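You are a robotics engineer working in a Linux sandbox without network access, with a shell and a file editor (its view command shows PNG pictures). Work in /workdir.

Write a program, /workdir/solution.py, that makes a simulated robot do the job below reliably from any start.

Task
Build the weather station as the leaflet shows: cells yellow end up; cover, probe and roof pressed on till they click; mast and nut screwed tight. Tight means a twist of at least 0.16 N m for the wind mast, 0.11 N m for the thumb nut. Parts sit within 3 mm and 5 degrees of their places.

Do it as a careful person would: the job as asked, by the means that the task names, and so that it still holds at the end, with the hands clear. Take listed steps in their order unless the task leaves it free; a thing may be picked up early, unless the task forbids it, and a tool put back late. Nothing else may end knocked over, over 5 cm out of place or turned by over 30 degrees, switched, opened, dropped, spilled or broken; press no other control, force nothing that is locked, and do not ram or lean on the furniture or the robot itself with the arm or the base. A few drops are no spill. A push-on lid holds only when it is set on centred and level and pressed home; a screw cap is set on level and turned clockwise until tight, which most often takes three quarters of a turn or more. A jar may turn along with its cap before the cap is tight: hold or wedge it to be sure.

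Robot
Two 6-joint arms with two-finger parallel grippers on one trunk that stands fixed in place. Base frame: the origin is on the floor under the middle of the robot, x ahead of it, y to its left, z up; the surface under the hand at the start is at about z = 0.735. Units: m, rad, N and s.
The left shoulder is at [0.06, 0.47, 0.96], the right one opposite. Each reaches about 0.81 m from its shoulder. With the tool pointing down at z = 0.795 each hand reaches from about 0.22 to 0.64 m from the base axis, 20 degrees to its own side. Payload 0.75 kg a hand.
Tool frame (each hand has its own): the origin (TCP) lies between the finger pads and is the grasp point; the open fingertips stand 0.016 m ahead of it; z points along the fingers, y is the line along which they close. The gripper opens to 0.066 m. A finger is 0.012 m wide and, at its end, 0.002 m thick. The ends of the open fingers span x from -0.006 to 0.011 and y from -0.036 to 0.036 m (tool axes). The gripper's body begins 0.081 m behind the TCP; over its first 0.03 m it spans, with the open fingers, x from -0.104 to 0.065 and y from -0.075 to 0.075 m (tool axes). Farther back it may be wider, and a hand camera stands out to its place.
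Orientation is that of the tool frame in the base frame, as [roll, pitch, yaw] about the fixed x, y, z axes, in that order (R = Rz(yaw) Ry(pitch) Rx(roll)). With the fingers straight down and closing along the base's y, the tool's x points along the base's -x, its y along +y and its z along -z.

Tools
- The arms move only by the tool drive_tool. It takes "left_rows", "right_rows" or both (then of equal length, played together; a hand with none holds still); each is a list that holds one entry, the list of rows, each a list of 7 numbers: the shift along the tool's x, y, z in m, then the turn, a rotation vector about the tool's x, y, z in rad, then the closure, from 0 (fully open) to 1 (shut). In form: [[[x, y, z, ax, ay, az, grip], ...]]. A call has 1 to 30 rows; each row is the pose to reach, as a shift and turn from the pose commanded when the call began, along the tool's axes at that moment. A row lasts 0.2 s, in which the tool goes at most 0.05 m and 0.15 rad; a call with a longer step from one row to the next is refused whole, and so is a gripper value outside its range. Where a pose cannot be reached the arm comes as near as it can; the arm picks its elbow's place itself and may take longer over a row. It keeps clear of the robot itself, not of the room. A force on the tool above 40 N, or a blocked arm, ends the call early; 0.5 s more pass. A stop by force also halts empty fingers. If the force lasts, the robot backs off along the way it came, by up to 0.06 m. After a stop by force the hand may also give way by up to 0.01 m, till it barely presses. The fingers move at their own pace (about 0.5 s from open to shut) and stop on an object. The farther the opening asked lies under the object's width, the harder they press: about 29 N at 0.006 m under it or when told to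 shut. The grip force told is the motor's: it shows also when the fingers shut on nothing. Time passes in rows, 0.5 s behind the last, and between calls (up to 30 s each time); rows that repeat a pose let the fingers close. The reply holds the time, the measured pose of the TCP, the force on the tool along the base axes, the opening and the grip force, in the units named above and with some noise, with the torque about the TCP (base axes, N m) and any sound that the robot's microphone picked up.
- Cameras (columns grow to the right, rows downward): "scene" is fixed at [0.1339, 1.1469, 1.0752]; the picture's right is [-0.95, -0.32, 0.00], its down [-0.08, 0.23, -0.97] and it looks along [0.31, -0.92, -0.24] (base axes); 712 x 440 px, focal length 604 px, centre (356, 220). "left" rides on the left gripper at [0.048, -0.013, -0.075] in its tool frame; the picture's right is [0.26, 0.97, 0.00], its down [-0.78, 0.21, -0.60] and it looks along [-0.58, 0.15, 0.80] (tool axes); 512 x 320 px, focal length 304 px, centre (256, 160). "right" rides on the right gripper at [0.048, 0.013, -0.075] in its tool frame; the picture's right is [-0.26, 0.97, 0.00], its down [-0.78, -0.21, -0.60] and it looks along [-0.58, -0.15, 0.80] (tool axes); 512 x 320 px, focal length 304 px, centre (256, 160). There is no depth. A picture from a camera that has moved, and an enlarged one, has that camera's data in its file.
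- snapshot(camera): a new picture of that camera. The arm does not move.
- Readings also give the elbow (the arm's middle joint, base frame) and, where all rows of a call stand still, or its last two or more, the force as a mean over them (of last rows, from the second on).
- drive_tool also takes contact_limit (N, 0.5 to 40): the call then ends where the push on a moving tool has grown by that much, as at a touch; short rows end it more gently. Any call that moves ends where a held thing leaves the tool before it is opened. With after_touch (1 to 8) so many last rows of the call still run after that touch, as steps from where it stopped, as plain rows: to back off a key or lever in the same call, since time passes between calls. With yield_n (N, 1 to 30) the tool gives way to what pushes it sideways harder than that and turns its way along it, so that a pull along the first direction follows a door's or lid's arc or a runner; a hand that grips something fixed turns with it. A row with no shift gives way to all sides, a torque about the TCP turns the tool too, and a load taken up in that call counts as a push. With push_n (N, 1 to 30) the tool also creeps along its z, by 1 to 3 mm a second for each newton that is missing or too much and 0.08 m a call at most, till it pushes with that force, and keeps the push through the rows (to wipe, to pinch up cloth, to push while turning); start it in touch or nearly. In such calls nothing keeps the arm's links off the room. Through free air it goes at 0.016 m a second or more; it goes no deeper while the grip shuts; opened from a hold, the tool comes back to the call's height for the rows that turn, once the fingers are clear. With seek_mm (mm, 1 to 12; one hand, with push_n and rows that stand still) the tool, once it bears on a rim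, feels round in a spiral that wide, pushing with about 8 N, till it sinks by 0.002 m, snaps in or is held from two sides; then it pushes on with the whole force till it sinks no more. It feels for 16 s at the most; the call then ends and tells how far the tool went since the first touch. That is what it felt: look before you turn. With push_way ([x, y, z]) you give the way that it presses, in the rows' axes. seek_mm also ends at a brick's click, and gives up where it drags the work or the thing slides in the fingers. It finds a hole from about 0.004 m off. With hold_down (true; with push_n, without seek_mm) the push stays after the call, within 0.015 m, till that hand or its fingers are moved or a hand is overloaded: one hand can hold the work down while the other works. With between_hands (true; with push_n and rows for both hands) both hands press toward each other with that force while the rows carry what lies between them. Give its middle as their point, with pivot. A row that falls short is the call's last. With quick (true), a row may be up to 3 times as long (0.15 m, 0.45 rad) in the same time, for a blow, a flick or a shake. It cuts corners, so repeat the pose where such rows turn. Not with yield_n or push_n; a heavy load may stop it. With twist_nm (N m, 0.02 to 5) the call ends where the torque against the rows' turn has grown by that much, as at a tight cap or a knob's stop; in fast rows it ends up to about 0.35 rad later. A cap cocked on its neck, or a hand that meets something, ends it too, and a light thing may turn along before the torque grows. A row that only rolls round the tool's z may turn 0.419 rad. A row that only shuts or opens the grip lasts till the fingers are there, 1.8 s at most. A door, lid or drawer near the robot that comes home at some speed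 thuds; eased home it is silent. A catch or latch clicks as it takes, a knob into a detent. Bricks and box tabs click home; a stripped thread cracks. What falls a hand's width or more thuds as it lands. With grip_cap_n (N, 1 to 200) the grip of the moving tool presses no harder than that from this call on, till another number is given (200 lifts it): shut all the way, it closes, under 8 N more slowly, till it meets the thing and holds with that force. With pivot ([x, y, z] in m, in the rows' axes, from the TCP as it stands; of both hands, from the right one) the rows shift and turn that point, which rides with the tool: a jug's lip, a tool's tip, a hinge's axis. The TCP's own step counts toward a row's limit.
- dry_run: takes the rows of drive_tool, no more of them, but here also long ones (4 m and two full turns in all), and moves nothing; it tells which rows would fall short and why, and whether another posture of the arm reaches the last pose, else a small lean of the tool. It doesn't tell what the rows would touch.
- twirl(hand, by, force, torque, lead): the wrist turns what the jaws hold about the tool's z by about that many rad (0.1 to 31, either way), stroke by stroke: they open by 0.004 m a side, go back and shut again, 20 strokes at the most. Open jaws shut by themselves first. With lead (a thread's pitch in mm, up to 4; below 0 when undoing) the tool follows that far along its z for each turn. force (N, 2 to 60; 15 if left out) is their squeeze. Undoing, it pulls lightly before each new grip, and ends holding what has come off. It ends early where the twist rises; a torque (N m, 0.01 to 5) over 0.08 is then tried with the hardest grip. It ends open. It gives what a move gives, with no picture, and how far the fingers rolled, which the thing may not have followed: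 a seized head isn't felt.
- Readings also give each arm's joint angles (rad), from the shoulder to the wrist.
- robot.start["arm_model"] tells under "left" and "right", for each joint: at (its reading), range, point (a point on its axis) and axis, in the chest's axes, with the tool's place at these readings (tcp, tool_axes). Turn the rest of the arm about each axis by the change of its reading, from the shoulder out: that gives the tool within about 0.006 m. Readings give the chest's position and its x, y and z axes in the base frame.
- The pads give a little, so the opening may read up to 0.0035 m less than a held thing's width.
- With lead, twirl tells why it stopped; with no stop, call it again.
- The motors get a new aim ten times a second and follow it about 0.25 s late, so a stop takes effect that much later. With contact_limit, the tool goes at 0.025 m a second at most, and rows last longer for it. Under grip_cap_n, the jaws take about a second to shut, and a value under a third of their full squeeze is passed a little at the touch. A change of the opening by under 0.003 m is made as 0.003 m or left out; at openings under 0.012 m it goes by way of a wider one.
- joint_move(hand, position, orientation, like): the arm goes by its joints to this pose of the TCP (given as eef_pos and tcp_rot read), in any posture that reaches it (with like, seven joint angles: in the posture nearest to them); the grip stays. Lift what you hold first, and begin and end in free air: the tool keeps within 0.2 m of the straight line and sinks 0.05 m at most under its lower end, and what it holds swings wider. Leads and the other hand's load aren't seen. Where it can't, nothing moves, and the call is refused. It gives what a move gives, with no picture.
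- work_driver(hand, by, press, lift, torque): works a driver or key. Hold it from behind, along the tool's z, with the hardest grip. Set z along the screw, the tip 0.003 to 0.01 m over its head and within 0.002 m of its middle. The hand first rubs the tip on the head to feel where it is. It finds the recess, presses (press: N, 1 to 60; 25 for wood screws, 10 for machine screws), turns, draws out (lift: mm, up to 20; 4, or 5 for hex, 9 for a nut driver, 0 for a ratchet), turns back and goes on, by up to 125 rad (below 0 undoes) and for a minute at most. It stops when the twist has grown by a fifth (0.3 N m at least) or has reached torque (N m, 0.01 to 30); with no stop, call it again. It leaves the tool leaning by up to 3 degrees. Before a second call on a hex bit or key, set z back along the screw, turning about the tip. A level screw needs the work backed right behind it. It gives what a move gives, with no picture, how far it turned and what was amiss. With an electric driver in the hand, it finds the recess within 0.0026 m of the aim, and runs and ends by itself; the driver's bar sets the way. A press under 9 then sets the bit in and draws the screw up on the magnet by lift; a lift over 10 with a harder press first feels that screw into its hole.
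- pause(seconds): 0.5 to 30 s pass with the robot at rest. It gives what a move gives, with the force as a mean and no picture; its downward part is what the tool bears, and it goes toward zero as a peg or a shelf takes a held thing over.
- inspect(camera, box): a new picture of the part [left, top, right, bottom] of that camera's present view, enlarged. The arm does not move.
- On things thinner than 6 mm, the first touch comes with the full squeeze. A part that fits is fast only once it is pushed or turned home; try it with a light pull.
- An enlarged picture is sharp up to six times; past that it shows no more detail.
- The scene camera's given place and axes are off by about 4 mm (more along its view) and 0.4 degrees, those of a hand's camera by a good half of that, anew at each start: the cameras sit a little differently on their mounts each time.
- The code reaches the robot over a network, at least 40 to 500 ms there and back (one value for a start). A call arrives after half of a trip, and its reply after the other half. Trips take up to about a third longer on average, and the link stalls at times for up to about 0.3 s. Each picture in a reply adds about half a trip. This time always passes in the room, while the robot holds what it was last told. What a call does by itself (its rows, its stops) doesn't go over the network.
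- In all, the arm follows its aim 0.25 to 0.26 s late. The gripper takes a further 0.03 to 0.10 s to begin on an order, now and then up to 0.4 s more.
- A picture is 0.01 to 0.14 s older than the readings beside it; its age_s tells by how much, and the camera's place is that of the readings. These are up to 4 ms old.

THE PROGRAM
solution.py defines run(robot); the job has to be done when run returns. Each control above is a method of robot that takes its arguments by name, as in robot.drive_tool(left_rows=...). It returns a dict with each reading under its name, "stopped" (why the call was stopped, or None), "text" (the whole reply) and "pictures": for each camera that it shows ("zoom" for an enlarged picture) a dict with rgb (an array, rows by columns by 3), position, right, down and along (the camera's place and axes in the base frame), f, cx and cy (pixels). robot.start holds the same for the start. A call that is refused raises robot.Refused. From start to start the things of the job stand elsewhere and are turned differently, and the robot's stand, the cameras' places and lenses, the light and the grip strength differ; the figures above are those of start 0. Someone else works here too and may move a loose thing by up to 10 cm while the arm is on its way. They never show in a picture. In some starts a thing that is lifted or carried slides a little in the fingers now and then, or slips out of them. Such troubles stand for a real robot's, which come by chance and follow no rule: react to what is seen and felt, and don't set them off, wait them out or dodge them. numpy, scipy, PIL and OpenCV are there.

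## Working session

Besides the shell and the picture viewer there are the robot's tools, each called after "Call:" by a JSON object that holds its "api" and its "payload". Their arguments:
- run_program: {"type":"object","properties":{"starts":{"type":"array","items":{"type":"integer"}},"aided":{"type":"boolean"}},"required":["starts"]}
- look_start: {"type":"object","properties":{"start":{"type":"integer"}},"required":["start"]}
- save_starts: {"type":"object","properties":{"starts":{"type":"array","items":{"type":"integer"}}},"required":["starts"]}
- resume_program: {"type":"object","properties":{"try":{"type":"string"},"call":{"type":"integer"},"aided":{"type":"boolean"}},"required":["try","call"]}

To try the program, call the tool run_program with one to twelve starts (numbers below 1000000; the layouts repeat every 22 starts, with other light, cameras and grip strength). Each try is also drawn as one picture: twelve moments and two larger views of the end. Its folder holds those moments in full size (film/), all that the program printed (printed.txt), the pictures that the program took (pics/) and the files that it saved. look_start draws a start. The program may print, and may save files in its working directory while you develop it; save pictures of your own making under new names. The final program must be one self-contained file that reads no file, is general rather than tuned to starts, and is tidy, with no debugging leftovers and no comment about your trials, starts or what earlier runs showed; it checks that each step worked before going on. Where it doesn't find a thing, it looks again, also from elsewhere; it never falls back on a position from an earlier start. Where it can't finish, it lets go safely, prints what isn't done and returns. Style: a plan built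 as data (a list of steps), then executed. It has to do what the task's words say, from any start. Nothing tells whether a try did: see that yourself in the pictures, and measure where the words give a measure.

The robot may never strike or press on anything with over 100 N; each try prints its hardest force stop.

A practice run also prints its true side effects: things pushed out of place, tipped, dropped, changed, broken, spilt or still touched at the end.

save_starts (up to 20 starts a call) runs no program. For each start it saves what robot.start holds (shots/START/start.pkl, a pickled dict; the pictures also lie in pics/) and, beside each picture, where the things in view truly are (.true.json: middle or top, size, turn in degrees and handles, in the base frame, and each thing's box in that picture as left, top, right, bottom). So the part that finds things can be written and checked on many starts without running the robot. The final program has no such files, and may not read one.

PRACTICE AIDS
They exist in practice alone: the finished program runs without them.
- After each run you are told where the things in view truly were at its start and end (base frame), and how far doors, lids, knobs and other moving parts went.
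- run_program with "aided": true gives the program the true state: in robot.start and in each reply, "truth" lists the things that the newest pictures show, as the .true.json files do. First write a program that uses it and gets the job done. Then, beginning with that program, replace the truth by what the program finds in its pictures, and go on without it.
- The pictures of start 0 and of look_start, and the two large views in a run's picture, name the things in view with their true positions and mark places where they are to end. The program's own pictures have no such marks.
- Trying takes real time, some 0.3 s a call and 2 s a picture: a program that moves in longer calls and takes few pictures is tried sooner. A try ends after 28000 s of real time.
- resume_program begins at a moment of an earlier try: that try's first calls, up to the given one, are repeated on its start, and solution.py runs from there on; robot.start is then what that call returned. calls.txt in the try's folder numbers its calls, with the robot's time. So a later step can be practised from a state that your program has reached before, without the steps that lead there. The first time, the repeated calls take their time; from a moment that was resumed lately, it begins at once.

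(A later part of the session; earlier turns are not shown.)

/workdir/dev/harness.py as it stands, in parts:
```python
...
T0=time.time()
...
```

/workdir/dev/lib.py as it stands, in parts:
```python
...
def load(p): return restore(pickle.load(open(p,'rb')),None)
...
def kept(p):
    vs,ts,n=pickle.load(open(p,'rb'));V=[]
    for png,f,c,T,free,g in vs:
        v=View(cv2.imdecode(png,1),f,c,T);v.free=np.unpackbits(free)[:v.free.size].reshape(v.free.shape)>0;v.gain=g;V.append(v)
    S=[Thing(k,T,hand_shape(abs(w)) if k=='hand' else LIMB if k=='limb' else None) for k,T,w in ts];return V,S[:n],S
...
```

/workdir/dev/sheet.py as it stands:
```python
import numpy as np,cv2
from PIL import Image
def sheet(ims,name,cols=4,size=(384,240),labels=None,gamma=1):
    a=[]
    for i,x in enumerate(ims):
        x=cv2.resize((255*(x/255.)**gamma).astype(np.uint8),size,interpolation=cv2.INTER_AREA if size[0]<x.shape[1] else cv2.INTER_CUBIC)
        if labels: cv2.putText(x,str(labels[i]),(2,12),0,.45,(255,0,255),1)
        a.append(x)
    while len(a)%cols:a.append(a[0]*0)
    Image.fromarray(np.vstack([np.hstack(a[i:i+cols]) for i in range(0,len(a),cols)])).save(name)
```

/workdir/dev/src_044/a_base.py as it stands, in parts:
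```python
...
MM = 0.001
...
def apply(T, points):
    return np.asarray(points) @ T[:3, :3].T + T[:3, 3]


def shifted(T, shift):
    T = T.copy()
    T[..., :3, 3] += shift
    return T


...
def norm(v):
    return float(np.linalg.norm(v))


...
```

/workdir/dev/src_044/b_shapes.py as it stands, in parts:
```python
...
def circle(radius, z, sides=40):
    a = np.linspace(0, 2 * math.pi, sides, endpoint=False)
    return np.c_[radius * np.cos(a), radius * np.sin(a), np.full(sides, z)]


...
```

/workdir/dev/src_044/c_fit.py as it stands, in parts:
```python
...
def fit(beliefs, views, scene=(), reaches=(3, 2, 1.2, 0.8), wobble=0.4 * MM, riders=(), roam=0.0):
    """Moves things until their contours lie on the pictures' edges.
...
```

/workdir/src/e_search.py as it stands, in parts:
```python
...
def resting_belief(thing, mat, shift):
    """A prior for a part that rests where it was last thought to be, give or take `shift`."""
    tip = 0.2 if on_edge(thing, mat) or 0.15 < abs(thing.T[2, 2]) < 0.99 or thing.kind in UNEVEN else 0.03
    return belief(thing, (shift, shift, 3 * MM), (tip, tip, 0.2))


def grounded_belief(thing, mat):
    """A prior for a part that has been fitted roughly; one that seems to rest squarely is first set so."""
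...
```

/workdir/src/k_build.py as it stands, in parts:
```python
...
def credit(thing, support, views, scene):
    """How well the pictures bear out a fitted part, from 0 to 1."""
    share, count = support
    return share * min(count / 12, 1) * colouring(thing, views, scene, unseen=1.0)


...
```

View /workdir/pics/a.png

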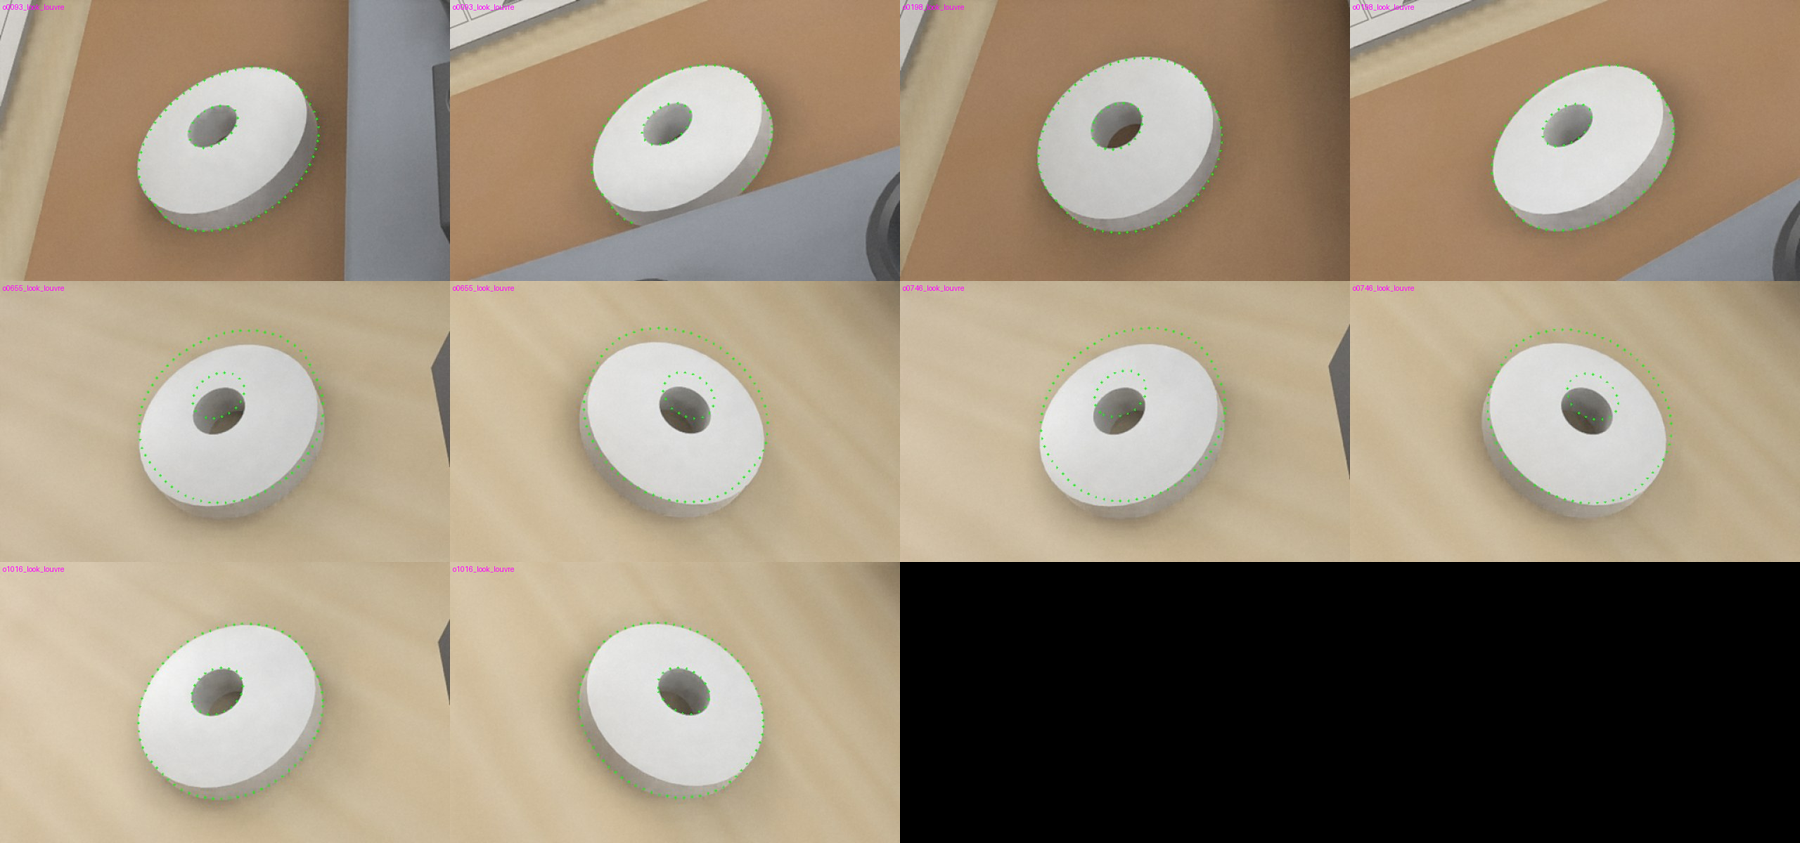

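```bash
cd /workdir; cat dev/harness.py; cat dev/lib.py; cat src/c_fit.py
```

```text
# ==== dev harness
import pickle,base64,time,sys,zlib,traceback
from PIL import Image
np.set_printoptions(suppress=True,precision=2,linewidth=200)
WANT=collections.Counter(cell=2,cover=1,probe=1,louvre=4,roof=1,tube=1,funnel=1,mast=1,rotor=1,ring=1,vane=1,nut=1)
class Proxy:
    def __init__(s,robot,n=0): s._r=robot;s.n=n;s.clock=0;s.start=robot.start;s.Refused=robot.Refused;s.log=open('log.txt','w',buffering=1)
    def __getattr__(s,name):
        f=getattr(s._r,name)
        def call(**k):
            s.n+=1;r=s.last=f(**k);s.clock=r.get('clock',s.clock)
            if name not in('snapshot','inspect'):
                extra=[l for l in r['text'].split('\n') if not l.startswith(('clock','left_','right_','chest','left joints','right joints','stops so far'))]
                o={a:b for a,b in k.items() if not a.endswith('_rows')}
                if extra or r.get('stopped'): say(f'  [{s.n}] {o}',r.get('stopped'),' | '.join(extra)[:400])
            return r
        return call
PX=None
def say(*a):
    t=' '.join(f'{x:.2f}' if isinstance(x,float) else str(x) for x in a)
    if PX: PX.log.write(t+'\n')
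    else: print(t)
note=say
def mm(v): return np.round(np.asarray(v)*1e3,1)
def d6(A,B): d=difference(A,B);return f'{mm(d[:3])}mm {np.round(d[3:]/DEG,1)}deg'
def state(b):
    ths=[b.mat,b.base]+b.fixtures+b.built+b.loose
    ix=lambda t:None if t is None else ths.index(t)
    return dict(things=[(t.kind,t.T,{k:v for k,v in t.__dict__.items() if k not in('kind','T','shape')}) for t in ths],fix=[ix(t) for t in b.fixtures],built=[ix(t) for t in b.built],loose=[ix(t) for t in b.loose],
      arms=[{k:(ix(v) if k=='load' else v) for k,v in a.__dict__.items() if k not in('robot','other','engaged')} for a in b.arms],n=PX.n if PX else 0)
def restore(s,robot,cls=None):
    cls=cls or globals().get('Builder',Bench);b=cls.__new__(cls);ths=[Thing(k,T) for k,T,_ in s['things']]
    for t,(_,_,e) in zip(ths,s['things']): t.__dict__.update(e)
    b.mat,b.base=ths[:2];b.fixtures,b.built,b.loose=[[ths[i] for i in s[k]] for k in('fix','built','loose')];b.chance=np.random.default_rng(0);b.arms=[]
    for t in b.built: t.shape=HUBS.get(t.kind,t.shape)
    for d in s['arms']:
        a=Arm.__new__(Arm);a.clicked=a.adrift=False;a.engaged=None;a.drift=99;a.__dict__.update(d);a.adopt(np.r_[a.errors,np.zeros(17)][:17]);a.robot=robot;a.load=None if d['load'] is None else ths[d['load']];b.arms.append(a)
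    b.arms[0].other,b.arms[1].other=b.arms[::-1];b.placed=None;b.swings=[];b.clearings_left=5;b.passes=0;b.fast=b.upset=b.stale=False;b.surveyed=True;b.mishaps=(Trouble,robot.Refused) if robot else Trouble
    return b
def checkpoint(b,tag=''):
    pickle.dump(state(b),open(f'ck{PX.n}.pkl','wb'));say(f'== checkpoint {PX.n} {tag} real={time.time()-T0:.0f} cpu={time.process_time():.0f} sim={PX.clock:.0f}')
T0=time.time()
def overlay(v,ths,scene,g=.65):
    im=(255*(np.clip(v.rgb*v.gain,0,255)/255.)**g).astype(np.uint8)
    for th in ths:
        if v.depth(th.middle)<.03:continue
        P,N,I=outline(v,th,in_line(v.eye,th,scene),70 if th.kind!='base' else 300)
        for u in v.project(P): cv2.circle(im,(int(u[0]*16-8),int(u[1]*16-8)),14,(0,255,0) if th is ths[0] else (255,0,255),-1,shift=4)
    return im
def keep(tag,views,ths,scene):
    ims=[cv2.resize(overlay(v,ths,scene),(640,400),interpolation=cv2.INTER_AREA) for v in views]
    Image.fromarray(np.hstack(ims)).save(f'o{PX.n:04d}_{tag}.jpg',quality=88)
    pickle.dump(([(cv2.imencode('.png',v.rgb)[1],v.f,v.centre,v.T,np.packbits(v.free),v.gain) for v in views],[(t.kind,t.T,round(t.shape.solids[0].points[:,1].min()*2e3) if t.kind=='hand' else None) for t in ths+[t for t in scene if t not in ths]],len(ths)),open(f'o{PX.n:04d}_{tag}.pkl','wb'))
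def begin(robot):
    global PX
    if CK:
        s=pickle.loads(zlib.decompress(base64.b64decode(CK)));PX=Proxy(robot,s['n']);b=restore(s,PX)
        for a in b.arms:
            old=a.read;a.take(robot.start);say('resumed',a.name,d6(old,a.read),mm(a.width))
            if not a.load: a.rebase()
        return b
    PX=Proxy(robot);return Builder(PX)
MOTION=[];WAYS=[]
_play=Arm.play
def _logged(self,aims,**o):
    r=_play(self,aims,**o)
    with open('motion.pkl','ab') as f:pickle.dump((PX.n,self.name,self.shoulder,self.aim,self.read,self.force,self.torque,self.width),f)
    return r
Arm.play=_logged
import sys,glob,pickle,time;sys.path.insert(0,'dev')
from PIL import ImageDraw
from sheet import *
for f in sorted(glob.glob('src/*.py')):exec(compile(open(f).read(),f,'exec'))
exec(compile(open('dev/harness.py').read(),'harness','exec'))
def draw(v,ths,scene=None,g=.6): return overlay(v,ths,scene or ths,g)
def kind_of(t): return t['name'].split()[-1]
def load(p): return restore(pickle.load(open(p,'rb')),None)
def layout(st):
    b=load('runs/013_start1/ck83.pkl')
    if st in(1,3): return load(f'runs/013_start{st}/ck83.pkl')
    V,m,bs,tr=pickle.load(open(f'dev/v{st}.pkl','rb'));b.mat.T=m;b.base.T=bs
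    for f in b.fixtures:f.T=m
    b.loose=[Thing(k,T) for k,T in pickle.load(open(f'dev/f{st}.pkl','rb'))];return b
def kept(p):
    vs,ts,n=pickle.load(open(p,'rb'));V=[]
    for png,f,c,T,free,g in vs:
        v=View(cv2.imdecode(png,1),f,c,T);v.free=np.unpackbits(free)[:v.free.size].reshape(v.free.shape)>0;v.gain=g;V.append(v)
    S=[Thing(k,T,hand_shape(abs(w)) if k=='hand' else LIMB if k=='limb' else None) for k,T,w in ts];return V,S[:n],S
class A:pass
def stream(p):
    with open(p,'rb') as f:
        while f.peek(1):yield pickle.load(f)


# ------------------------------------------------------- pictures and fitting

FIXED = 1e-6        # the spread of what a fit is to leave as it is


def sigmoid(x):
    return 0.5 + 0.5 * np.tanh(0.5 * x)


def likeness(rgb, colour):
    """How much balanced pixels look like a colour of the kit, from 0 to 1."""
    r, g, b = np.moveaxis(np.log(rgb + 6.0), -1, 0)
    light, warm = np.log(rgb.mean(-1) + 6.0), r - b
    if colour == "blue":
        return sigmoid((-warm - 0.35) / 0.09)
    if colour == "red":
        return sigmoid((r - g - 0.60) / 0.07)
    if colour == "yellow":
        return sigmoid((g - b - 0.58) / 0.07) * sigmoid((0.42 - (r - g)) / 0.05)
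    if colour == "mat":
        return sigmoid((r - g - 0.23) / 0.02) * sigmoid((0.5 - (r - g)) / 0.04) * sigmoid((warm - 0.5) / 0.05)
    if colour == "black":
        return sigmoid((math.log(68) - light) / 0.16) * sigmoid((0.5 - warm) / 0.1)
    if colour == "shade":
        return np.full(light.shape, 0.6)
    plain = sigmoid((0.21 - warm) / 0.05) * sigmoid((warm + 0.4) / 0.06)
    if colour == "white":
        return plain * sigmoid((light - math.log(115)) / 0.2)
    return plain * sigmoid((light - math.log(66)) / 0.16)


def contrast_cues(rgb, colour):
    """Measures that fall by about 1 where a part of this colour gives way to its background."""
    r, g, b = np.moveaxis(np.log(rgb + 6.0), -1, 0)
    light, warm = np.log(rgb.mean(-1) + 6.0), r - b
    return np.array({"blue": [-warm / 0.3], "red": [(r - g) / 0.25], "yellow": [(g - b) / 0.25],
                     "black": [-(light + 0.6 * warm) / 0.5], "shade": [-light / 0.25],
                     "white": [-abs(warm) / 0.15, light / 0.4], "grey": [-abs(warm) / 0.2, light / 0.7],
                     "mat": [(r - g) / 0.12, -light / 0.4]}[colour])


class View:
    """A picture with its camera's pose, and the mask of what no hand hides."""

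    def __init__(self, rgb, f, centre, T, arm=None, q=None):
        self.rgb, self.f, self.centre, self.T = np.asarray(rgb), f, np.asarray(centre, float), T
        self.arm, self.q = arm, q
        self.size = np.array(self.rgb.shape[1::-1])
        self.free = np.ones(self.rgb.shape[:2], bool)
        self.gain = np.ones(3, np.float32)

    @property
    def eye(self):
        return self.T[:3, 3]

    def project(self, points):
        local = (np.asarray(points) - self.T[:3, 3]) @ self.T[:3, :3]
        return local[..., :2] / np.maximum(local[..., 2:], 0.004) * self.f + self.centre

    def rays(self, pixels):
        return np.c_[(pixels - self.centre) / self.f, np.ones(len(pixels))] @ self.T[:3, :3].T

    def depth(self, points):
        return (np.asarray(points) - self.T[:3, 3]) @ self.T[:3, 2]

    def may_show(self, thing):
        depth = self.depth(thing.middle)
        return depth > 0.03 and (np.abs(self.project(thing.middle) - self.size / 2)
                                 < self.size / 2 + 1.3 * thing.shape.radius * self.f / depth).all()

    def shows(self, pixels):
        """Whether pixels lie in the picture, clear of the hands."""
        inside = ((pixels >= 1) & (pixels < self.size - 1)).all(-1)
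        u, v = np.moveaxis(np.clip(pixels, 0, self.size - 1).astype(int), -1, 0)
        return inside & self.free[v, u]

    def colours(self, pixels):
        """The balanced colours at a two-dimensional array of pixels."""
        return cv2.remap(self.rgb, (pixels - 0.5).astype(np.float32), None, cv2.INTER_LINEAR,
                         borderMode=cv2.BORDER_REPLICATE) * self.gain

    def cover(self, point_sets, grow=0):
        """The mask of the pixels that these convex point sets cover."""
        mask = np.zeros(self.free.shape, np.uint8)
        for points in point_sets:
            if self.depth(points).max() > 0.01:
                corners = np.clip(self.project(points) - 0.5, -30000, 30000) * 16
                cv2.fillConvexPoly(mask, cv2.convexHull(corners.astype(np.int32)), 1, shift=4)
        if grow:
            return cv2.distanceTransform(1 - mask, cv2.DIST_L2, 3) <= grow
        return mask > 0


def in_line(eye, thing, others):
    """The (piece, pose) pairs of other things that show close to this thing, as seen from a point."""
    sight, found = thing.middle - eye, []

    def close(middle, radius):
        offset = middle - eye
        angle = math.acos(max(-1.0, min(1.0, unit(offset) @ unit(sight))))
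        return angle < 1.1 * (radius / norm(offset) + thing.shape.radius / norm(sight))

    def carries_camera(other):
        return other.kind == "hand" and other.shape.distance(apply(inv(other.T), eye)) < 12 * MM

    for other in others:
        if other is not thing and close(other.middle, other.shape.radius) and not carries_camera(other):
            found += [(p, other.T) for p in other.shape.solids if close(apply(other.T, p.middle), p.radius)]
    return found


def outline(view, thing, around, count=90):
    """Points on the thing's visible contours: places, outward normals, piece numbers."""
    eye, shape, found = view.eye, thing.shape, []
    spacing = np.clip(6 * shape.radius * view.f / view.depth(thing.middle) / count, 2, 14)
    for number, piece in enumerate(shape.pieces):
        points = apply(thing.T, piece.points)
        if piece.facing is not None and unit(eye - points[0]) @ thing.T[:3, :3] @ piece.facing < 0.3:
            continue
        pixels = view.project(points)
        first = cv2.convexHull(pixels.astype(np.float32), returnPoints=False)[:, 0]
        second = np.roll(first, -1)
        sides = pixels[second] - pixels[first]
        lengths = np.linalg.norm(sides, axis=1) + 1e-9
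        ends = np.cumsum(lengths)
        along = np.arange(spacing / 2, ends[-1], spacing)
        k = np.searchsorted(ends, along)
        share = (1 - (ends[k] - along) / lengths[k])[:, None]
        found.append(np.c_[points[first[k]] * (1 - share) + points[second[k]] * share,
                           sides[k][:, ::-1] * [1, -1] / lengths[k, None], np.full(len(k), number)])
    found = np.vstack(found)
    found = found[view.shows(view.project(found[:, :3]))]
    places, normals, numbers = found[:, :3], found[:, 3:5], found[:, 5].astype(int)
    colours = np.array([p.colour for p in shape.pieces])[numbers]
    depth = view.depth(places)
    rays = view.rays(view.project(places) + normals * np.maximum(1.0, 0.3 * MM * view.f / depth)[:, None])
    visible = np.ones(len(places), bool)
    for piece, T in [(p, thing.T) for p in shape.solids] + around:
        entry = piece.entry((eye - T[:3, 3]) @ T[:3, :3], rays @ T[:3, :3])
        visible &= (entry > depth - 1.5 * MM) & ~(np.isfinite(entry) & (colours == piece.colour))
    return places[visible], normals[visible], numbers[visible]


def edge_profiles(view, pixels, normals, colours, reach):
    """Samples along each normal: offsets in pixels, the picture's slope, and the strength of edges of that colour."""
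    step, side = max(0.5, reach / 12), 4
    count = math.ceil(reach / step) + side + 1
    offsets = np.arange(-count, count + 1) * step
    line = pixels[:, None] + offsets[None, :, None] * normals[:, None]
    across = normals[:, None, ::-1] * [1, -1] * step
    rgb = sum(view.colours(line + k * across) for k in (-1.5, 0, 1.5)) / 3
    level = np.sqrt(rgb + 8.0)
    level = np.concatenate([level, 1.5 * (level[..., :1] - level[..., 2:])], -1)
    slope = np.linalg.norm(ndimage.gaussian_filter1d(level, 1.0, axis=1, order=1), axis=2)
    fitting = np.full(slope.shape, 0.6)
    for colour in set(colours) - {"steel"}:
        smooth = ndimage.uniform_filter1d(rgb[colours == colour], 3, axis=1)
        cue, like = contrast_cues(smooth, colour), likeness(smooth, colour)
        drop = (np.roll(cue, side - 1, 2) - np.roll(cue, 1 - side, 2)).max(0).clip(0, 1)
        fitting[colours == colour] = drop * (0.35 + 0.65 * np.roll(like, side - 1, 1)) \
            * (1 - 0.7 * np.roll(like, 1 - side, 1))
    peak = (slope >= np.roll(slope, 1, 1)) & (slope >= np.roll(slope, -1, 1)) & (np.abs(offsets) <= reach)
    clear = ndimage.minimum_filter1d(view.shows(line), 2 * side - 1, axis=1)
    return offsets, slope, slope / (slope + 0.25) * fitting * peak * clear


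def find_edges(view, pixels, normals, colours, reach):
    """Searches along each normal for the edge of that colour: offsets in pixels, and weights."""
    offsets, slope, strength = edge_profiles(view, pixels, normals, colours, reach)
    best = np.argmax(strength * np.exp(-0.5 * (offsets / reach) ** 2), 1).clip(1, len(offsets) - 2)
    rows = np.arange(len(best))
    a, b, c = (slope[rows, best + k] for k in (-1, 0, 1))
    fine = np.clip(0.5 * (a - c) / np.minimum(a - 2 * b + c, -1e-6), -0.5, 0.5)
    weight = strength[rows, best]
    return offsets[best] + fine * (offsets[1] - offsets[0]), np.where(weight > 0.08, weight, 0.0)


def contours(view, thing, scene):
    """A thing's contour points in a picture: places, normals, colours, and the pixels to a metre there."""
    places, normals, numbers = outline(view, thing, in_line(view.eye, thing, scene))
    colours = np.array([p.colour for p in thing.shape.pieces])[numbers]
    return places, normals, colours, view.f / view.depth(thing.middle)


def rough_slip(view, things, scene, reach):
    """The shift of a whole picture, in metres, that lays these things' contours best on its edges."""
    steps = np.linspace(-reach, reach, 31)
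    slips = np.array([slip for slip in itertools.product(steps, steps) if norm(slip) <= reach])
    votes = np.ones(len(slips))
    for places, normals, colours, scale in (contours(view, thing, scene) for thing in things if view.may_show(thing)):
        if len(places) >= 4:
            offsets, _, strength = edge_profiles(view, view.project(places), normals, colours, reach * scale)
            strength = ndimage.gaussian_filter1d(strength, 0.8 * MM * scale / (offsets[1] - offsets[0]), axis=1)
            votes += sum(np.interp(slips @ normal * scale, offsets, row) for normal, row in zip(normals, strength))
    return slips[np.argmax(votes * (1 - 0.25 * (slips ** 2).sum(1) / reach ** 2))]


def belief(thing, shift=FIXED, turn=FIXED, axes=np.eye(3)):
    """A prior for fit(): the present pose, with its spread along and about the given axes."""
    frame = np.kron(np.eye(2), axes)
    spread = np.r_[np.broadcast_to(shift, 3), np.broadcast_to(turn, 3)]
    return thing.T.copy(), frame @ np.diag(spread ** -2.0) @ frame.T


def fit(beliefs, views, scene=(), reaches=(3, 2, 1.2, 0.8), wobble=0.4 * MM, riders=(), roam=0.0):
    """Moves things until their contours lie on the pictures' edges.

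    `beliefs` maps each thing to its prior, `reaches` are the search widths in mm,
    and each picture may shift as a whole by about `wobble`.  The `riders` move with
    the first thing and lend it their contours.  Returns, for each thing, the share
    of its contour points that found an edge, and their number.

    With `roam`, each picture's shift is first sought that far, and it keeps its shift afterwards.
    """
    things = list(beliefs)
    scene = things + [t for t in scene if t not in beliefs]
    members = list(enumerate(things)) + [(0, rider) for rider in riders]
    size, slips = 6 * len(things) + 2 * len(views), np.zeros((len(views), 2))
    if roam:
        slips += [rough_slip(view, things + list(riders), scene, roam) for view in views]
    for reach in np.array(reaches) * MM:
        terms = []
        for (i, thing), (j, view) in itertools.product(members, enumerate(views)):
            if not view.may_show(thing):
                continue
            places, normals, colours, scale = contours(view, thing, scene)
            if len(places) < 4:
                continue
            pixels, wide = view.project(places), max(reach * scale, 1.6)
            offsets, weights = find_edges(view, pixels + slips[j] * scale, normals, colours, wide)
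            back = np.c_[normals, -((pixels - view.centre) * normals).sum(1) / view.f] @ view.T[:3, :3].T
            back *= (view.f / view.depth(places))[:, None]
            J = np.zeros((len(places), size))
            J[:, 6 * i:6 * i + 6] = np.c_[back, np.cross(places - things[i].middle, back)]
            J[:, size - 2 * len(views) + 2 * j:][:, :2] = normals * scale
            noise = math.hypot(0.3, 0.08 * MM * scale) * math.sqrt(max(1.0, len(places) / 12))
            terms.append((i, J, offsets, weights / noise ** 2, max(0.25 * wide, 0.6), scale))
        H0, g0 = np.zeros((size, size)), np.zeros(size)
        for i, thing in enumerate(things):
            T, stiffness = beliefs[thing]
            centre = pose(thing.shape.middle)
            H0[6 * i:6 * i + 6, 6 * i:6 * i + 6] = stiffness
            g0[6 * i:6 * i + 6] = stiffness @ difference(thing.T @ centre, T @ centre)
        rest = np.arange(6 * len(things), size)
        H0[rest, rest], g0[rest] = wobble ** -2, -slips.ravel() * wobble ** -2
        step = np.zeros(size)
        for soft in (4, 2, 1, 1, 1):
            H, g = H0.copy(), g0.copy()
            for _, J, offsets, weights, width, _ in terms:
                w = weights / (1 + ((offsets - J @ step) / (soft * width)) ** 2) ** 2
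                H, g = H + J.T * w @ J, g + J.T * w @ offsets
            step = np.linalg.solve(H, g)
        for i, thing in members[::-1]:
            thing.T = shifted(turned(thing.T, step[6 * i + 3:6 * i + 6], things[i].middle), step[6 * i:6 * i + 3])
        slips += step[rest].reshape(-1, 2)
    for view, slip in zip(views, slips) if roam else ():
        view.T = view.T @ pose((*-slip, 0))
    support = {}
    for i, thing in enumerate(things):
        hits = [(weights > 0) & (np.abs(offsets - J @ step) < max(0.9, 0.45 * MM * scale))
                for k, J, offsets, weights, _, scale in terms if k == i]
        hits = np.concatenate(hits) if hits else np.zeros(1, bool)
        support[thing] = float(hits.mean()), int(hits.sum())
    return support
```

```bash
cd /workdir; cat src/e_search.py; ls -t dev | head -30
```

```text
# ------------------------------------------------------------ finding things

VOXEL = 3 * MM
TABLE_HEIGHT, TABLE_AREA = 0.735, np.array([[0.20, -0.57], [0.80, 0.72]])
# The ways a part may rest: (tip about x, tip about y, yaw steps, degrees that they span).
UPRIGHT, UPSIDE_DOWN = (0, 0, 1, 360), (180, 0, 1, 360)
RESTS = {
    "cell": [UPRIGHT, (0, 90, 16, 360), UPSIDE_DOWN],
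    "cover": [(90, 0, 12, 180), (0, 90, 12, 180), (0, 0, 12, 180)],
    "probe": [UPRIGHT, (0, 90, 32, 360)],
    "louvre": [UPRIGHT, UPSIDE_DOWN],
    "roof": [UPRIGHT, (160, 0, 6, 360)],
    "tube": [UPRIGHT, (0, 90, 12, 180)],
    "funnel": [UPRIGHT, (0, 59, 12, 360), UPSIDE_DOWN],
    "mast": [UPRIGHT] + [(0, tip, 40, 360) for tip in (106, 95, 84, 72, 60, 48, 36)],
    "rotor": [(0, 0, 12, 120), (180, 0, 12, 120)],
    "ring": [UPRIGHT, (0, 40, 6, 360), (0, 90, 4, 180)],
    "vane": [(0, 0, 48, 360), (80, 0, 48, 360), (-80, 0, 48, 360)],
    "nut": [UPRIGHT, (0, 90, 8, 360), UPSIDE_DOWN],
}
UNEVEN = ("mast", "vane")       # parts that lie at a slant on level ground
SCALE_START, SCALE_PITCH = 19.3 * MM, 4.52 * MM     # the eleven marks on the tube


def telling_colours(kind):
    """The colours by which a part is sought; small bits of steel are no help."""
    return sorted({p.colour for p in SHAPES[kind].solids if p.colour != "steel" or p.radius > 30 * MM})


def resting(kind, rotation, place):
    """The pose in which a part, turned so, has its middle over `place` and its lowest point at its height."""
    shape = SHAPES[kind]
    middle = rotation @ shape.middle
    return pose(np.asarray(place) - [middle[0], middle[1], (shape.points @ rotation[2]).min()], rotation)


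def gather_votes(views, colours, area, heights):
    """For each colour, how much of it the views show at each voxel: arrays by z, y and x."""
    size = tuple(int(n) for n in (area[1] - area[0]) / VOXEL)
    total = np.zeros((len(heights), size[1], size[0], len(colours) + 1), np.float32)
    for view in views:
        rgb = cv2.GaussianBlur(view.rgb, (0, 0), 0.7) * view.gain
        layers = np.dstack([likeness(rgb, c) * view.free for c in colours] + [view.free]).astype(np.float32)
        lens = np.array([[view.f, 0, view.centre[0] - 0.5], [0, view.f, view.centre[1] - 0.5], [0, 0, 1]])
        for k, z in enumerate(heights):
            M = lens @ inv(view.T)[:3] @ [[VOXEL, 0, area[0, 0]], [0, VOXEL, area[0, 1]], [0, 0, z], [0, 0, 1]]
            depth = (M[2, 0] * np.arange(size[0]) + M[2, 1] * np.arange(size[1])[:, None] + M[2, 2])[..., None]
            weight = np.where(depth > 0.05, 0.09 / (0.03 + depth ** 2), 0).astype(np.float32)
            total[k] += weight * cv2.warpPerspective(layers, M, size, flags=cv2.INTER_LINEAR | cv2.WARP_INVERSE_MAP)
    return {c: total[..., k] / (total[..., -1] + 0.2) for k, c in enumerate(colours)}


@functools.cache
def stencils(kind):
    """For each way of resting: its rotation, and weighted voxels in and around the part."""
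    shape, found, chance = SHAPES[kind], [], np.random.default_rng(0)
    low, high = shape.points.min(0) - 9 * MM, shape.points.max(0) + 9 * MM
    cloud = chance.uniform(low, high, (30000, 3))
    gap, groups = shape.distance(cloud), []
    colours = telling_colours(kind)
    for colour in colours:
        own = np.min([p.distance(cloud) for p in shape.solids if p.colour == colour], 0)
        groups += [(colour, cloud[own < 0.2 * MM][:120 // len(colours)], 1 / len(colours)),
                   (colour, cloud[(gap > 4 * MM) & (own < 9 * MM)][:200 // len(colours)], -1 / len(colours))]
    for about_x, about_y, steps, span in RESTS[kind]:
        for yaw in np.arange(steps) * span / steps:
            R = rot_z(yaw * DEG) @ rot_y(about_y * DEG) @ rot_x(about_x * DEG)
            entries = []
            for colour, points, weight in groups:
                cells = np.round(apply(resting(kind, R, (0, 0, -VOXEL / 2)), points) / VOXEL).astype(int)
                cells = cells[(cells[:, 2] >= 0) & (cells[:, 2] < 25)]
                entries += [(colour, cell, weight / len(cells)) for cell in cells]
            found.append((R, entries))
    return found


def likely_poses(kind, votes, area, mat, count):
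    """The poses on the mat or the table at which the votes look most like this part."""
    pad, found = 36, []
    colours = telling_colours(kind)
    padded = {c: np.pad(votes[c], ((0, 0), (pad, pad), (pad, pad))) for c in colours}
    rows, columns = next(iter(votes.values())).shape[1:]
    places = np.dstack(np.meshgrid(np.arange(columns), np.arange(rows))) * VOXEL + area[0]
    off_mat = mat.shape.distance(apply(inv(mat.T), np.dstack([places, np.full((rows, columns), mat.middle[2])])))
    for lift, allowed in ((0, off_mat > -4 * MM), (3, off_mat < 15 * MM)):
        seeds = np.any([votes[c][lift:lift + 16].max(0) > 0.4 for c in colours], 0)
        v, u = np.nonzero(allowed & ndimage.maximum_filter(seeds, 1 + 2 * int(SHAPES[kind].radius / 3 / VOXEL)))
        index = np.ravel_multi_index((lift, v + pad, u + pad), next(iter(padded.values())).shape)
        for R, entries in stencils(kind) if len(index) else ():
            score = np.zeros(len(index), np.float32)
            for colour, (x, y, z), weight in entries:
                score += weight * padded[colour].ravel()[index + (z * (rows + 2 * pad) + y) * (columns + 2 * pad) + x]
            for _ in range(count):
                best = np.argmax(score)
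                ground = mat.T[2, 3] - MAT_THICKNESS + lift * VOXEL
                found.append((float(score[best]), resting(kind, R, np.r_[places[v[best], u[best]], ground])))
                score[np.hypot(v - v[best], u - u[best]) < 7] = -1
    spots = []
    for score, T in sorted(found, key=lambda item: -item[0]):
        thing = Thing(kind, T)
        spot = next((s for s in spots if norm((s[0].middle - thing.middle)[:2]) < 22 * MM), None)
        alike = [t.T for t in spot or () if norm(t.T[2] - T[2]) < 0.002]      # these rest the same way
        if score > 0.12 and spot is None and len(spots) < count:
            spots.append([thing])
        elif score > 0.12 and spot and len(spot) < 7 and len(alike) < 2 \
                and all(A[:3, 0] @ T[:3, 0] + A[:3, 2] @ T[:3, 2] < 0.3 for A in alike):
            spot.append(thing)
    return [thing for spot in spots for thing in spot]


def home_poses(kind, mat):
    turns = (0, math.pi) if kind == "vane" else (0,) if kind in HOMES else ()
    return [Thing(kind, mat.T @ pose(np.array(HOMES[kind][1]) * MM, rot_z(turn))) for turn in turns]


def heights_over_ground(points, mat):
    local = apply(inv(mat.T), points)
    on_mat = (np.abs(local[..., :2]) < mat.shape.points[:, :2].max(0)).all(-1)
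    return local[..., 2] + np.where(on_mat, 0, MAT_THICKNESS)


def at_home(thing, mat):
    """Whether a part stands in its holder."""
    return thing.kind in HOMES and lean(thing.T) < 15 * DEG \
        and norm(apply(inv(mat.T), thing.T[:3, 3]) - np.array(HOMES[thing.kind][1]) * MM) < 8 * MM


def on_edge(thing, mat):
    """Whether a part lies across the mat's edge."""
    return np.ptp(heights_over_ground(apply(thing.T, thing.shape.points) * [1, 1, 0], mat)) > 0.8 * MAT_THICKNESS


def resting_belief(thing, mat, shift):
    """A prior for a part that rests where it was last thought to be, give or take `shift`."""
    tip = 0.2 if on_edge(thing, mat) or 0.15 < abs(thing.T[2, 2]) < 0.99 or thing.kind in UNEVEN else 0.03
    return belief(thing, (shift, shift, 3 * MM), (tip, tip, 0.2))


def grounded_belief(thing, mat):
    """A prior for a part that has been fitted roughly; one that seems to rest squarely is first set so."""
    up = thing.T[2, :3]
    square = np.eye(3)[np.argmax(np.abs(up))] * np.sign(up[np.argmax(np.abs(up))])
    if thing.kind != "cover" and abs(square[2]) < 0.5:
        square = unit(up * [1, 1, 0])
    if on_edge(thing, mat) or thing.kind in UNEVEN or at_home(thing, mat) or square @ up < math.cos(13 * DEG):
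        return resting_belief(thing, mat, 2 * MM)
    thing.T = turned(thing.T, swing(thing.T[:3, :3] @ square, UP), thing.middle)
    thing.T[2, 3] -= heights_over_ground(apply(thing.T, thing.shape.points), mat).min()
    return belief(thing, (2 * MM, 2 * MM, 0.8 * MM), (0.003, 0.003, 0.1))


def best_views(thing, views, count):
    """The views that show most of a thing."""
    points = apply(thing.T, thing.shape.skin[::max(1, len(thing.shape.skin) // 60)])
    worth = [view.shows(view.project(points)).mean() ** 2 * view.f / view.depth(thing.middle)
             if view.depth(thing.middle) > 0.05 else 0 for view in views]
    return [views[i] for i in np.argsort(worth)[::-1][:count] if worth[i] > 0.15 * max(worth)]


def colouring(thing, views, scene, unseen=0.0):
    """How well the pixels that a thing would cover have its colours, from 0 to 1."""
    shares = {}
    for view in views:
        eye, around = view.eye, in_line(view.eye, thing, scene)
        corners = view.project(apply(thing.T, thing.shape.points))
        pixels = np.dstack(np.meshgrid(*np.linspace(corners.min(0), corners.max(0), 22).T)).reshape(-1, 2)
        pixels = pixels[view.shows(pixels)]
        if len(pixels) == 0:
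            continue
        pieces, rays = [(p, thing.T) for p in thing.shape.solids] + around, view.rays(pixels)
        entries = np.array([p.entry((eye - T[:3, 3]) @ T[:3, :3], rays @ T[:3, :3]) for p, T in pieces])
        front, rgb = np.where(np.isfinite(entries.min(0)), entries.argmin(0), -1), view.colours(pixels[None])[0]
        for k, piece in enumerate(thing.shape.solids):
            if piece.colour != "steel":
                shares.setdefault(piece.colour, []).extend(likeness(rgb[front == k], piece.colour))
    means = [np.mean(share) for share in shares.values() if len(share) > 8]
    return float(np.prod(means)) ** (1 / len(means)) if means else unseen


def cover_sense(cover, view):
    """Above zero if the cover's rim stands out from its inside at the foot and not at the head; zero if no end shows."""
    ways, half = circle(1, 0, 48), cover.shape.points.max(0)
    ways /= np.abs(ways).max(1, keepdims=True)
    for sign, end in ((1, 0 * UP), (-1, half * UP)):
        pixels = view.project(apply(cover.T, np.array([end + ways * (half - inset * MM) for inset in (1.8, 5.5)])))
        if sign * unit(apply(cover.T, end) - view.eye) @ cover.T[:3, 2] > 0.35 and view.shows(pixels).all():
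            rim, inside = np.log(view.colours(pixels)[..., 2] + 6.0).mean(1)
            return sign * (rim - inside - 0.14)
    return 0.0


def tube_sense(tube, view):
    """Above zero if the tube's scale runs up to its head, below zero if it stops short; zero if it does not show."""
    phases, round_it = np.arange(-0.5, 10.5, 1 / 16), circle(17 * MM, 0, 72)
    near = round_it[round_it @ unit(apply(inv(tube.T), view.eye) * [1, 1, 0]) > 3 * MM]
    pixels = view.project(apply(tube.T, near + (SCALE_START + SCALE_PITCH * phases)[:, None, None] * UP))
    light = np.log(view.colours(pixels).mean(-1) + 6.0)
    dark = ndimage.uniform_filter1d(ndimage.black_tophat(light, (9, 1)), 3, axis=1) * view.shows(pixels).all(0)
    marks = (dark * np.exp(2j * math.pi * phases)[:, None]).reshape(11, 16, -1).mean(1)
    marks = (marks * np.exp(-1j * np.angle(marks[:7].sum(0)))).real
    middle, head = max(zip(np.median(marks[:7], 0), np.median(marks[8:], 0)))
    note("  scale", middle * 100, head * 100)
    return head - 0.3 * middle if middle > 0.012 else 0.0


def back_to_front(thing, views):
    """Whether a part that looks alike from both ends shows by its details that the ends have been mixed up."""
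    sense = {"cover": cover_sense, "tube": tube_sense}.get(thing.kind)
    return bool(sense) and sum(sense(thing, view) for view in views) < 0


def turn_over(thing):
    """Swaps a part's two ends."""
    thing.T = turned(thing.T, math.pi * thing.T[:3, 1], thing.middle)


def overlap(a, b):
    """How deep two things reach into each other; below zero if there is a gap between them."""
    if norm(a.middle - b.middle) > a.shape.radius + b.shape.radius + 20 * MM:
        return -20 * MM
    return max(-x.shape.distance(apply(inv(x.T) @ y.T, np.vstack([y.shape.skin, y.shape.middle]))).min()
               for x, y in ((a, b), (b, a)))


def clear_votes(votes, corner, thing):
    """Takes away the votes on, over and under a known thing."""
    taken = np.zeros(next(iter(votes.values())).shape[1:], np.uint8)
    for piece in thing.shape.solids:
        cells = np.round((apply(thing.T, piece.points)[:, :2] - corner) / VOXEL).astype(np.int32)
        cv2.fillConvexPoly(taken, cv2.convexHull(cells), 1)
    for volume in votes.values():
        volume[:, ndimage.maximum_filter(taken, 11 if thing.kind == "leaflet" else 3) > 0] = 0


def rate(thing, views, mat, scene):
    """Fits a guess at a resting part to the views; returns how believable it is, from 0 to 1."""
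    views = best_views(thing, views, 7)
    if len(views) < 2 or colouring(thing, views, scene) < 0.2:
        return 0.0
    rough = thing.kind in ("cover", "funnel", "mast") and not at_home(thing, mat)
    reaches = (12, 10, 8) * rough + (6, 4, 2.5, 1.5, 1)
    support, _ = fit({thing: resting_belief(thing, mat, 8 * MM)}, views, scene, reaches)[thing]
    gap = 0 if at_home(thing, mat) else heights_over_ground(apply(thing.T, thing.shape.skin), mat).min()
    usual = 0.8 if thing.T[2, 2] < -0.5 else 1.0
    return usual * support * colouring(thing, views, scene) / (1 + (gap / (7 * MM)) ** 2)


def search(wanted, views, mat, scene, area=TABLE_AREA):
    """Looks for loose parts, given as {kind: number}, that are not among the things of the scene."""
    colours = sorted({colour for kind in wanted for colour in telling_colours(kind)})
    heights = mat.T[2, 3] - MAT_THICKNESS + VOXEL * (0.5 + np.arange(28))
    votes = gather_votes(views, colours, area, heights)
    found = []
    for homes_only, least in ((True, 0.3), (False, 0.55), (False, 0.38), (True, 0.18), (False, 0.18)):
        known = scene + found
        solid = [thing for thing in known if thing.kind not in HOLDERS]
        for thing in solid:
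            clear_votes(votes, area[0], thing)
        missing = {kind: number - sum(t.kind == kind for t in found) for kind, number in wanted.items()}
        guesses = [thing for kind, number in missing.items() if number
                   for thing in (home_poses(kind, mat) if homes_only else likely_poses(kind, votes, area, mat, number + 2))]
        for rating, _, thing in sorted(((rate(t, views, mat, known), k, t) for k, t in enumerate(guesses)), reverse=True):
            if rating > least and missing[thing.kind] and all(overlap(thing, other) < 4 * MM for other in solid):
                missing[thing.kind] -= 1
                thing.rating = rating  # dev
                found.append(thing)
                solid.append(thing)
    return found


def balance(views):
    """The gains that give the mat, which fills most of the work area, its usual colour."""
    area = np.array(list(itertools.product(np.linspace(0.44, 0.68, 25), np.linspace(-0.35, 0.45, 80), [TABLE_HEIGHT])))
    pixels = [view.project(area)[view.shows(view.project(area))] for view in views]
    rgb = np.vstack([view.colours(p[None])[0] / view.gain for view, p in zip(views, pixels) if len(p)])
    usual = np.median(rgb, 0)
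    for _ in range(4):
        usual = np.median(rgb[np.linalg.norm(rgb - usual, axis=1) < 0.25 * norm(usual)], 0)
    return (np.array([134, 95, 62]) / usual).astype(np.float32)


def find_mat(views):
    votes = gather_votes(views, ["mat"], TABLE_AREA, [TABLE_HEIGHT + MAT_THICKNESS])["mat"][0]
    labels, count = ndimage.label(ndimage.binary_opening(votes > 0.5, iterations=3))
    if count == 0:
        raise Trouble("the mat is nowhere to be seen")
    cells = np.argwhere(labels == 1 + np.argmax(np.bincount(labels.ravel())[1:]))[:, ::-1]
    corners = cv2.boxPoints(cv2.minAreaRect(cells.astype(np.float32))) * VOXEL + TABLE_AREA[0]
    along = max(corners[1] - corners[0], corners[2] - corners[1], key=norm)
    middle = np.r_[corners.mean(0), TABLE_HEIGHT + MAT_THICKNESS]
    mat = Thing("mat", pose(middle, rot_z(heading(along * -np.sign(along[1])))))
    fit({mat: belief(mat, 10 * MM, 0.02)}, views, (), (14, 9, 5, 3, 2))
    return mat


def find_base(views, mat, built):
    """Finds the station's base by the grey rim of its top; the parts `built` on it are given in its frame."""
    size, found = SHAPES["base"].solids[0].points.max(0), []
    votes = gather_votes(views, ["grey"], TABLE_AREA, [mat.T[2, 3] + size[2]])["grey"][0]
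    grid = np.dstack(np.mgrid[-58:59, -58:59][::-1]) * VOXEL
    for yaw in np.arange(0, 180, 3) * DEG:
        outside = (np.abs(grid @ rot_z(yaw)[:2, :2]) - size[:2]).max(-1)
        stencil = np.where(np.abs(outside) < 12 * MM, -np.sign(outside), 0).astype(np.float32)
        _, score, _, place = cv2.minMaxLoc(cv2.filter2D(votes, -1, stencil, borderType=cv2.BORDER_CONSTANT))
        found.append((score, yaw, place))
    _, yaw, place = max(found)
    rated = []
    for turn in (yaw, yaw + math.pi):
        base = Thing("base", pose(np.r_[np.array(place) * VOXEL + TABLE_AREA[0], mat.T[2, 3]], rot_z(turn)))
        prior = belief(base, (10 * MM, 10 * MM, MM), (FIXED, FIXED, 0.05))
        riders = [thing.at(base.T @ thing.T) for thing in built]
        support = fit({base: prior}, best_views(base, views, 16), riders, (8, 5, 3, 2, 1), riders=riders)
        rated.append((support[base][0], turn, base))
    note("base", [round(r[0], 2) for r in rated])
    support, _, base = max(rated)
    if support < 0.45:
        raise Trouble("the station's base is nowhere to be seen")
    return base
t_undo.py
src_044
build.py
e27.py
AB.sh
sim.py
harness.py
e26.py
e25.py
e24.py
f18.pkl
f7.pkl
f16.pkl
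f2.pkl
f14.pkl
f1.pkl
f11.pkl
f0.pkl
e23.py
e22.py
e21.py
e20.py
e19.py
src_043
t_parts.py
src_041
e18.py
e17.py
e16.py
e15.py
```

```bash
cd /workdir; export OMP_NUM_THREADS=1 OPENBLAS_NUM_THREADS=1; cat > dev/e28.py <<'EOF'
# examine: old vs multi-start on stored close pictures with perturbed priors
exec(open('dev/lib.py').read())
rng=np.random.default_rng(int(sys.argv[1]))
def one(th,mat,V,S,T,reaches):
    th.T=T.copy()
    fit({th:resting_belief(th,mat,4*MM)},V,S,reaches,MM)
    sup=fit({th:grounded_belief(th,mat)},V,S,(2.5,1.5,.8,.5),.7*MM)[th]
    return credit(th,sup,V,S),th.T
res=collections.defaultdict(list)
for run in sys.argv[2:]:
    mat=load(sorted(glob.glob(f'runs/{run}/ck*.pkl'))[0]).mat
    for p in sorted(glob.glob(f'runs/{run}/o*_look_*.pkl')):
        V,(th,),S=kept(p);T0=th.T.copy()
        ref=max((one(th,mat,V,S,shifted(T0,d),(2.5,1.5)) for d in [np.zeros(3)]+list(circle(4*MM,0,6))),key=lambda r:r[0])
        for k in range(2):
            T=shifted(ref[1],rng.normal(0,1.2*MM,3))
            a=one(th,mat,V,S,T,(6,4,2.5,1.5));b=one(th,mat,V,S,T,(2.5,1.5))
            c=[one(th,mat,V,S,shifted(T,d),(2.5,1.5)) for d in circle(3*MM,0,4)]
            out=[a,max([a,b],key=lambda r:r[0]),max([a,b]+c,key=lambda r:r[0])]
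            e=[norm(apply(r[1],th.shape.middle)-apply(ref[1],th.shape.middle))*1e3 for r in out]
            res[th.kind].append(e)
            if max(e)>1.2:print(p,round(ref[0],2),np.round([r[0] for r in out],2),np.round(e,1),flush=True)
for k,v in res.items():print(k,len(v),(np.array(v)>1.2).sum(0))
EOF
(timeout 560 python3 dev/e28.py 0 044_start75 044_start66 044_start81 > /tmp/a.txt &  timeout 560 python3 dev/e28.py 1 044_start67 044_start78 044_start82 > /tmp/b.txt; wait); cat /tmp/a.txt /tmp/b.txt
```

```text
runs/044_start75/o0655_look_louvre.pkl 0.8 [0.19 0.8  0.8 ] [4.1 0.  0. ]
runs/044_start75/o0746_look_louvre.pkl 0.79 [0.14 0.8  0.8 ] [4.5 0.1 0.1]
runs/044_start75/o0746_look_louvre.pkl 0.79 [0.21 0.8  0.8 ] [4.1 0.1 0.1]
runs/044_start75/o0835_look_louvre.pkl 0.77 [0.15 0.77 0.77] [4.4 0.  0. ]
runs/044_start75/o0835_look_louvre.pkl 0.77 [0.15 0.77 0.77] [4.5 0.  0. ]
runs/044_start75/o0926_look_louvre.pkl 0.78 [0.14 0.15 0.78] [4.6 4.7 0. ]
runs/044_start75/o1016_look_louvre.pkl 0.82 [0.15 0.81 0.81] [4.4 0.1 0.1]
runs/044_start75/o1016_look_louvre.pkl 0.82 [0.15 0.82 0.82] [4.4 0.  0.1]
runs/044_start66/o0391_look_louvre.pkl 0.78 [0.15 0.78 0.78] [4.7 0.  0. ]
runs/044_start66/o0391_look_louvre.pkl 0.78 [0.14 0.78 0.78] [4.8 0.  0. ]
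runs/044_start66/o0526_look_louvre.pkl 0.75 [0.33 0.75 0.75] [6.3 0.  0. ]
louvre 38 [11  1  0]
cell 12 [0 0 0]
cover 6 [0 0 0]
probe 6 [0 0 0]
roof 6 [0 0 0]
tube 6 [0 0 0]
funnel 6 [0 0 0]
mast 6 [0 0 0]
rotor 6 [0 0 0]
ring 8 [0 0 0]
vane 8 [0 0 0]
nut 6 [0 0 0]
runs/044_start67/o0450_look_louvre.pkl 0.74 [0.32 0.74 0.74] [5. 0. 0.]
runs/044_start78/o0370_look_louvre.pkl 0.0 [0. 0. 0.] [3.1 3.1 3.1]
runs/044_start78/o0370_look_louvre.pkl 0.0 [0. 0. 0.] [3.2 3.2 3.3]
runs/044_start82/o0186_look_cover.pkl 0.36 [0.28 0.35 0.36] [1.1 3.1 0. ]
cell 12 [0 0 0]
cover 14 [0 1 0]
probe 8 [0 0 0]
louvre 28 [3 2 2]
roof 6 [0 0 0]
tube 6 [0 0 0]
funnel 6 [0 0 0]
mast 6 [0 0 0]
rotor 6 [0 0 0]
ring 8 [0 0 0]
vane 6 [0 0 0]
nut 6 [0 0 0]
```

```bash
cd /workdir; grep -vE "swoop|  low" runs/044_start81/log.txt | cut -c1-220 | grep -n -i -B10 -A22 "TROUBLE" | head -80; ls runs/044_start81 | grep ring
```

```text
277-check rotor 0.61 [ 0.2 -0.1  0.4] 0.55
278-== checkpoint 954 done rotor real=3415 cpu=116 sim=2232
279-#### step 13 ring
280-examine ring (0.8771186440677966, 207) 0.60 [0.6 0.1 0.1]mm [-1.1 -0.3 -5.5]deg [ 478.3 -335.9  749.3] 0.03
281-hold right 51.00 Style(tilt=0.8901179185171081, roll=0, span=22, low=2, azimuth=None, along=None, endwise=False) 0.79 direct
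282-pre (0.7659574468085106, 72) 0.64 [-0.1 -0.5 -0.2]mm [ 0.1  0.  -0. ]deg
283-shut 20.40 22 [-0.3  1.1  0. ]mm [-0.1  0.4  0.2]deg
284-  track 0.75 base [ 0.1  0.5 -0. ]mm [ 0.   0.  -0.8]deg slips [-0.8 -1.9] [ 1.1 -2.1] [-1.2 -0.1]
285-  trials [0.21 0.1  0.16 0.16 0.17 0.16 0.19 0.19 0.12 0.17 0.15]
286-measure (0.22377622377622378, 32) 0.14 (0.9672131147540983, 59) in hand [-2.4 -1.6  0.9]mm [ 0.5 -4.4 -0.1]deg
287:TROUBLE ring the ring does not show in the fingers as it should
288-down [ 0.2  0.1 -1. ]mm [-0.2 -0.2  0.5]deg
289-base [0.11, 0.75]
290-stock 3 {} [('nut', np.float64(0.41))]
291-== checkpoint 1073 stock real=3657 cpu=133 sim=2456
292-examine ring (0.9087136929460581, 219) 0.67 [-0.6  1.5  0.9]mm [-1.1  0.   2. ]deg [ 399.4 -199.   740. ] 0.03
293-hold right 51.00 Style(tilt=0.8901179185171081, roll=0, span=22, low=2, azimuth=None, along=None, endwise=False) 0.95 direct
294-pre (0.8152173913043478, 75) 0.29 [-0.2 -0.4  0.4]mm [-0. -0.  0.]deg
295-shut 20.20 22 [-0.4 -1.1 -0.1]mm [-0.1 -0.   0. ]deg
296-  track 0.71 base [-0.6  1.1  0. ]mm [-0.  -0.   0.3]deg slips [-2.4  0.7] [-0.6 -0.8] [ 0.7 -1. ]
297-  trials [0.33 0.18 0.28 0.24 0.3  0.28 0.32 0.28 0.16 0.18 0.19]
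298-measure (0.5235849056603774, 111) 0.31 (0.927536231884058, 64) in hand [-0.8  0.5  3.2]mm [-0.1 -3.2  0.1]deg
299-aligned True [ 0.6  0.  43.7]
300-lowered True False [0.  1.1 0.2]
301-  track 0.81 base [-1.  -2.6  0. ]mm [ 0.  -0.  -0.1]deg slips [0.  0.4] [-0.3  2.3]
302-  trials [0.63 0.59 0.58 0.2  0.02 0.05 0.06 0.03 0.12 0.07 0.06 0.07 0.08 0.06 0.04 0.03 0.05]
303-check ring 0.63 [0.2 0.3 0.2] 3.05
304-== checkpoint 1123 done ring real=3851 cpu=139 sim=2601
305-#### step 14 vane
306-examine vane (0.8115942028985508, 112) 0.78 [-0.4  1.7  1. ]mm [ 2.1 -1.7 -0.3]deg [455.2 -63.2 765.2] 0.86
307-hold left 48.00 Style(tilt=0.8377580409572782, roll=0, span=22, low=14, azimuth=None, along=None, endwise=False) 1.08 direct
308-pre (0.8387096774193549, 26) 0.82 [-0.4 -1.  -0.1]mm [-0.   0.   0.3]deg
309-shut 20.60 22 [-1.5 -0.5 -0.2]mm [-0.1 -0.1 -0.1]deg
o0961_look_ring.jpg
o0961_look_ring.pkl
o0964_pre_ring.jpg
o0964_pre_ring.pkl
o0977_hover_ring.jpg
o0977_hover_ring.pkl
o1079_look_ring.jpg
o1079_look_ring.pkl
o1083_pre_ring.jpg
o1083_pre_ring.pkl
o1099_hover_ring.jpg
o1099_hover_ring.pkl
o1123_done_ring.jpg
o1123_done_ring.pkl
```

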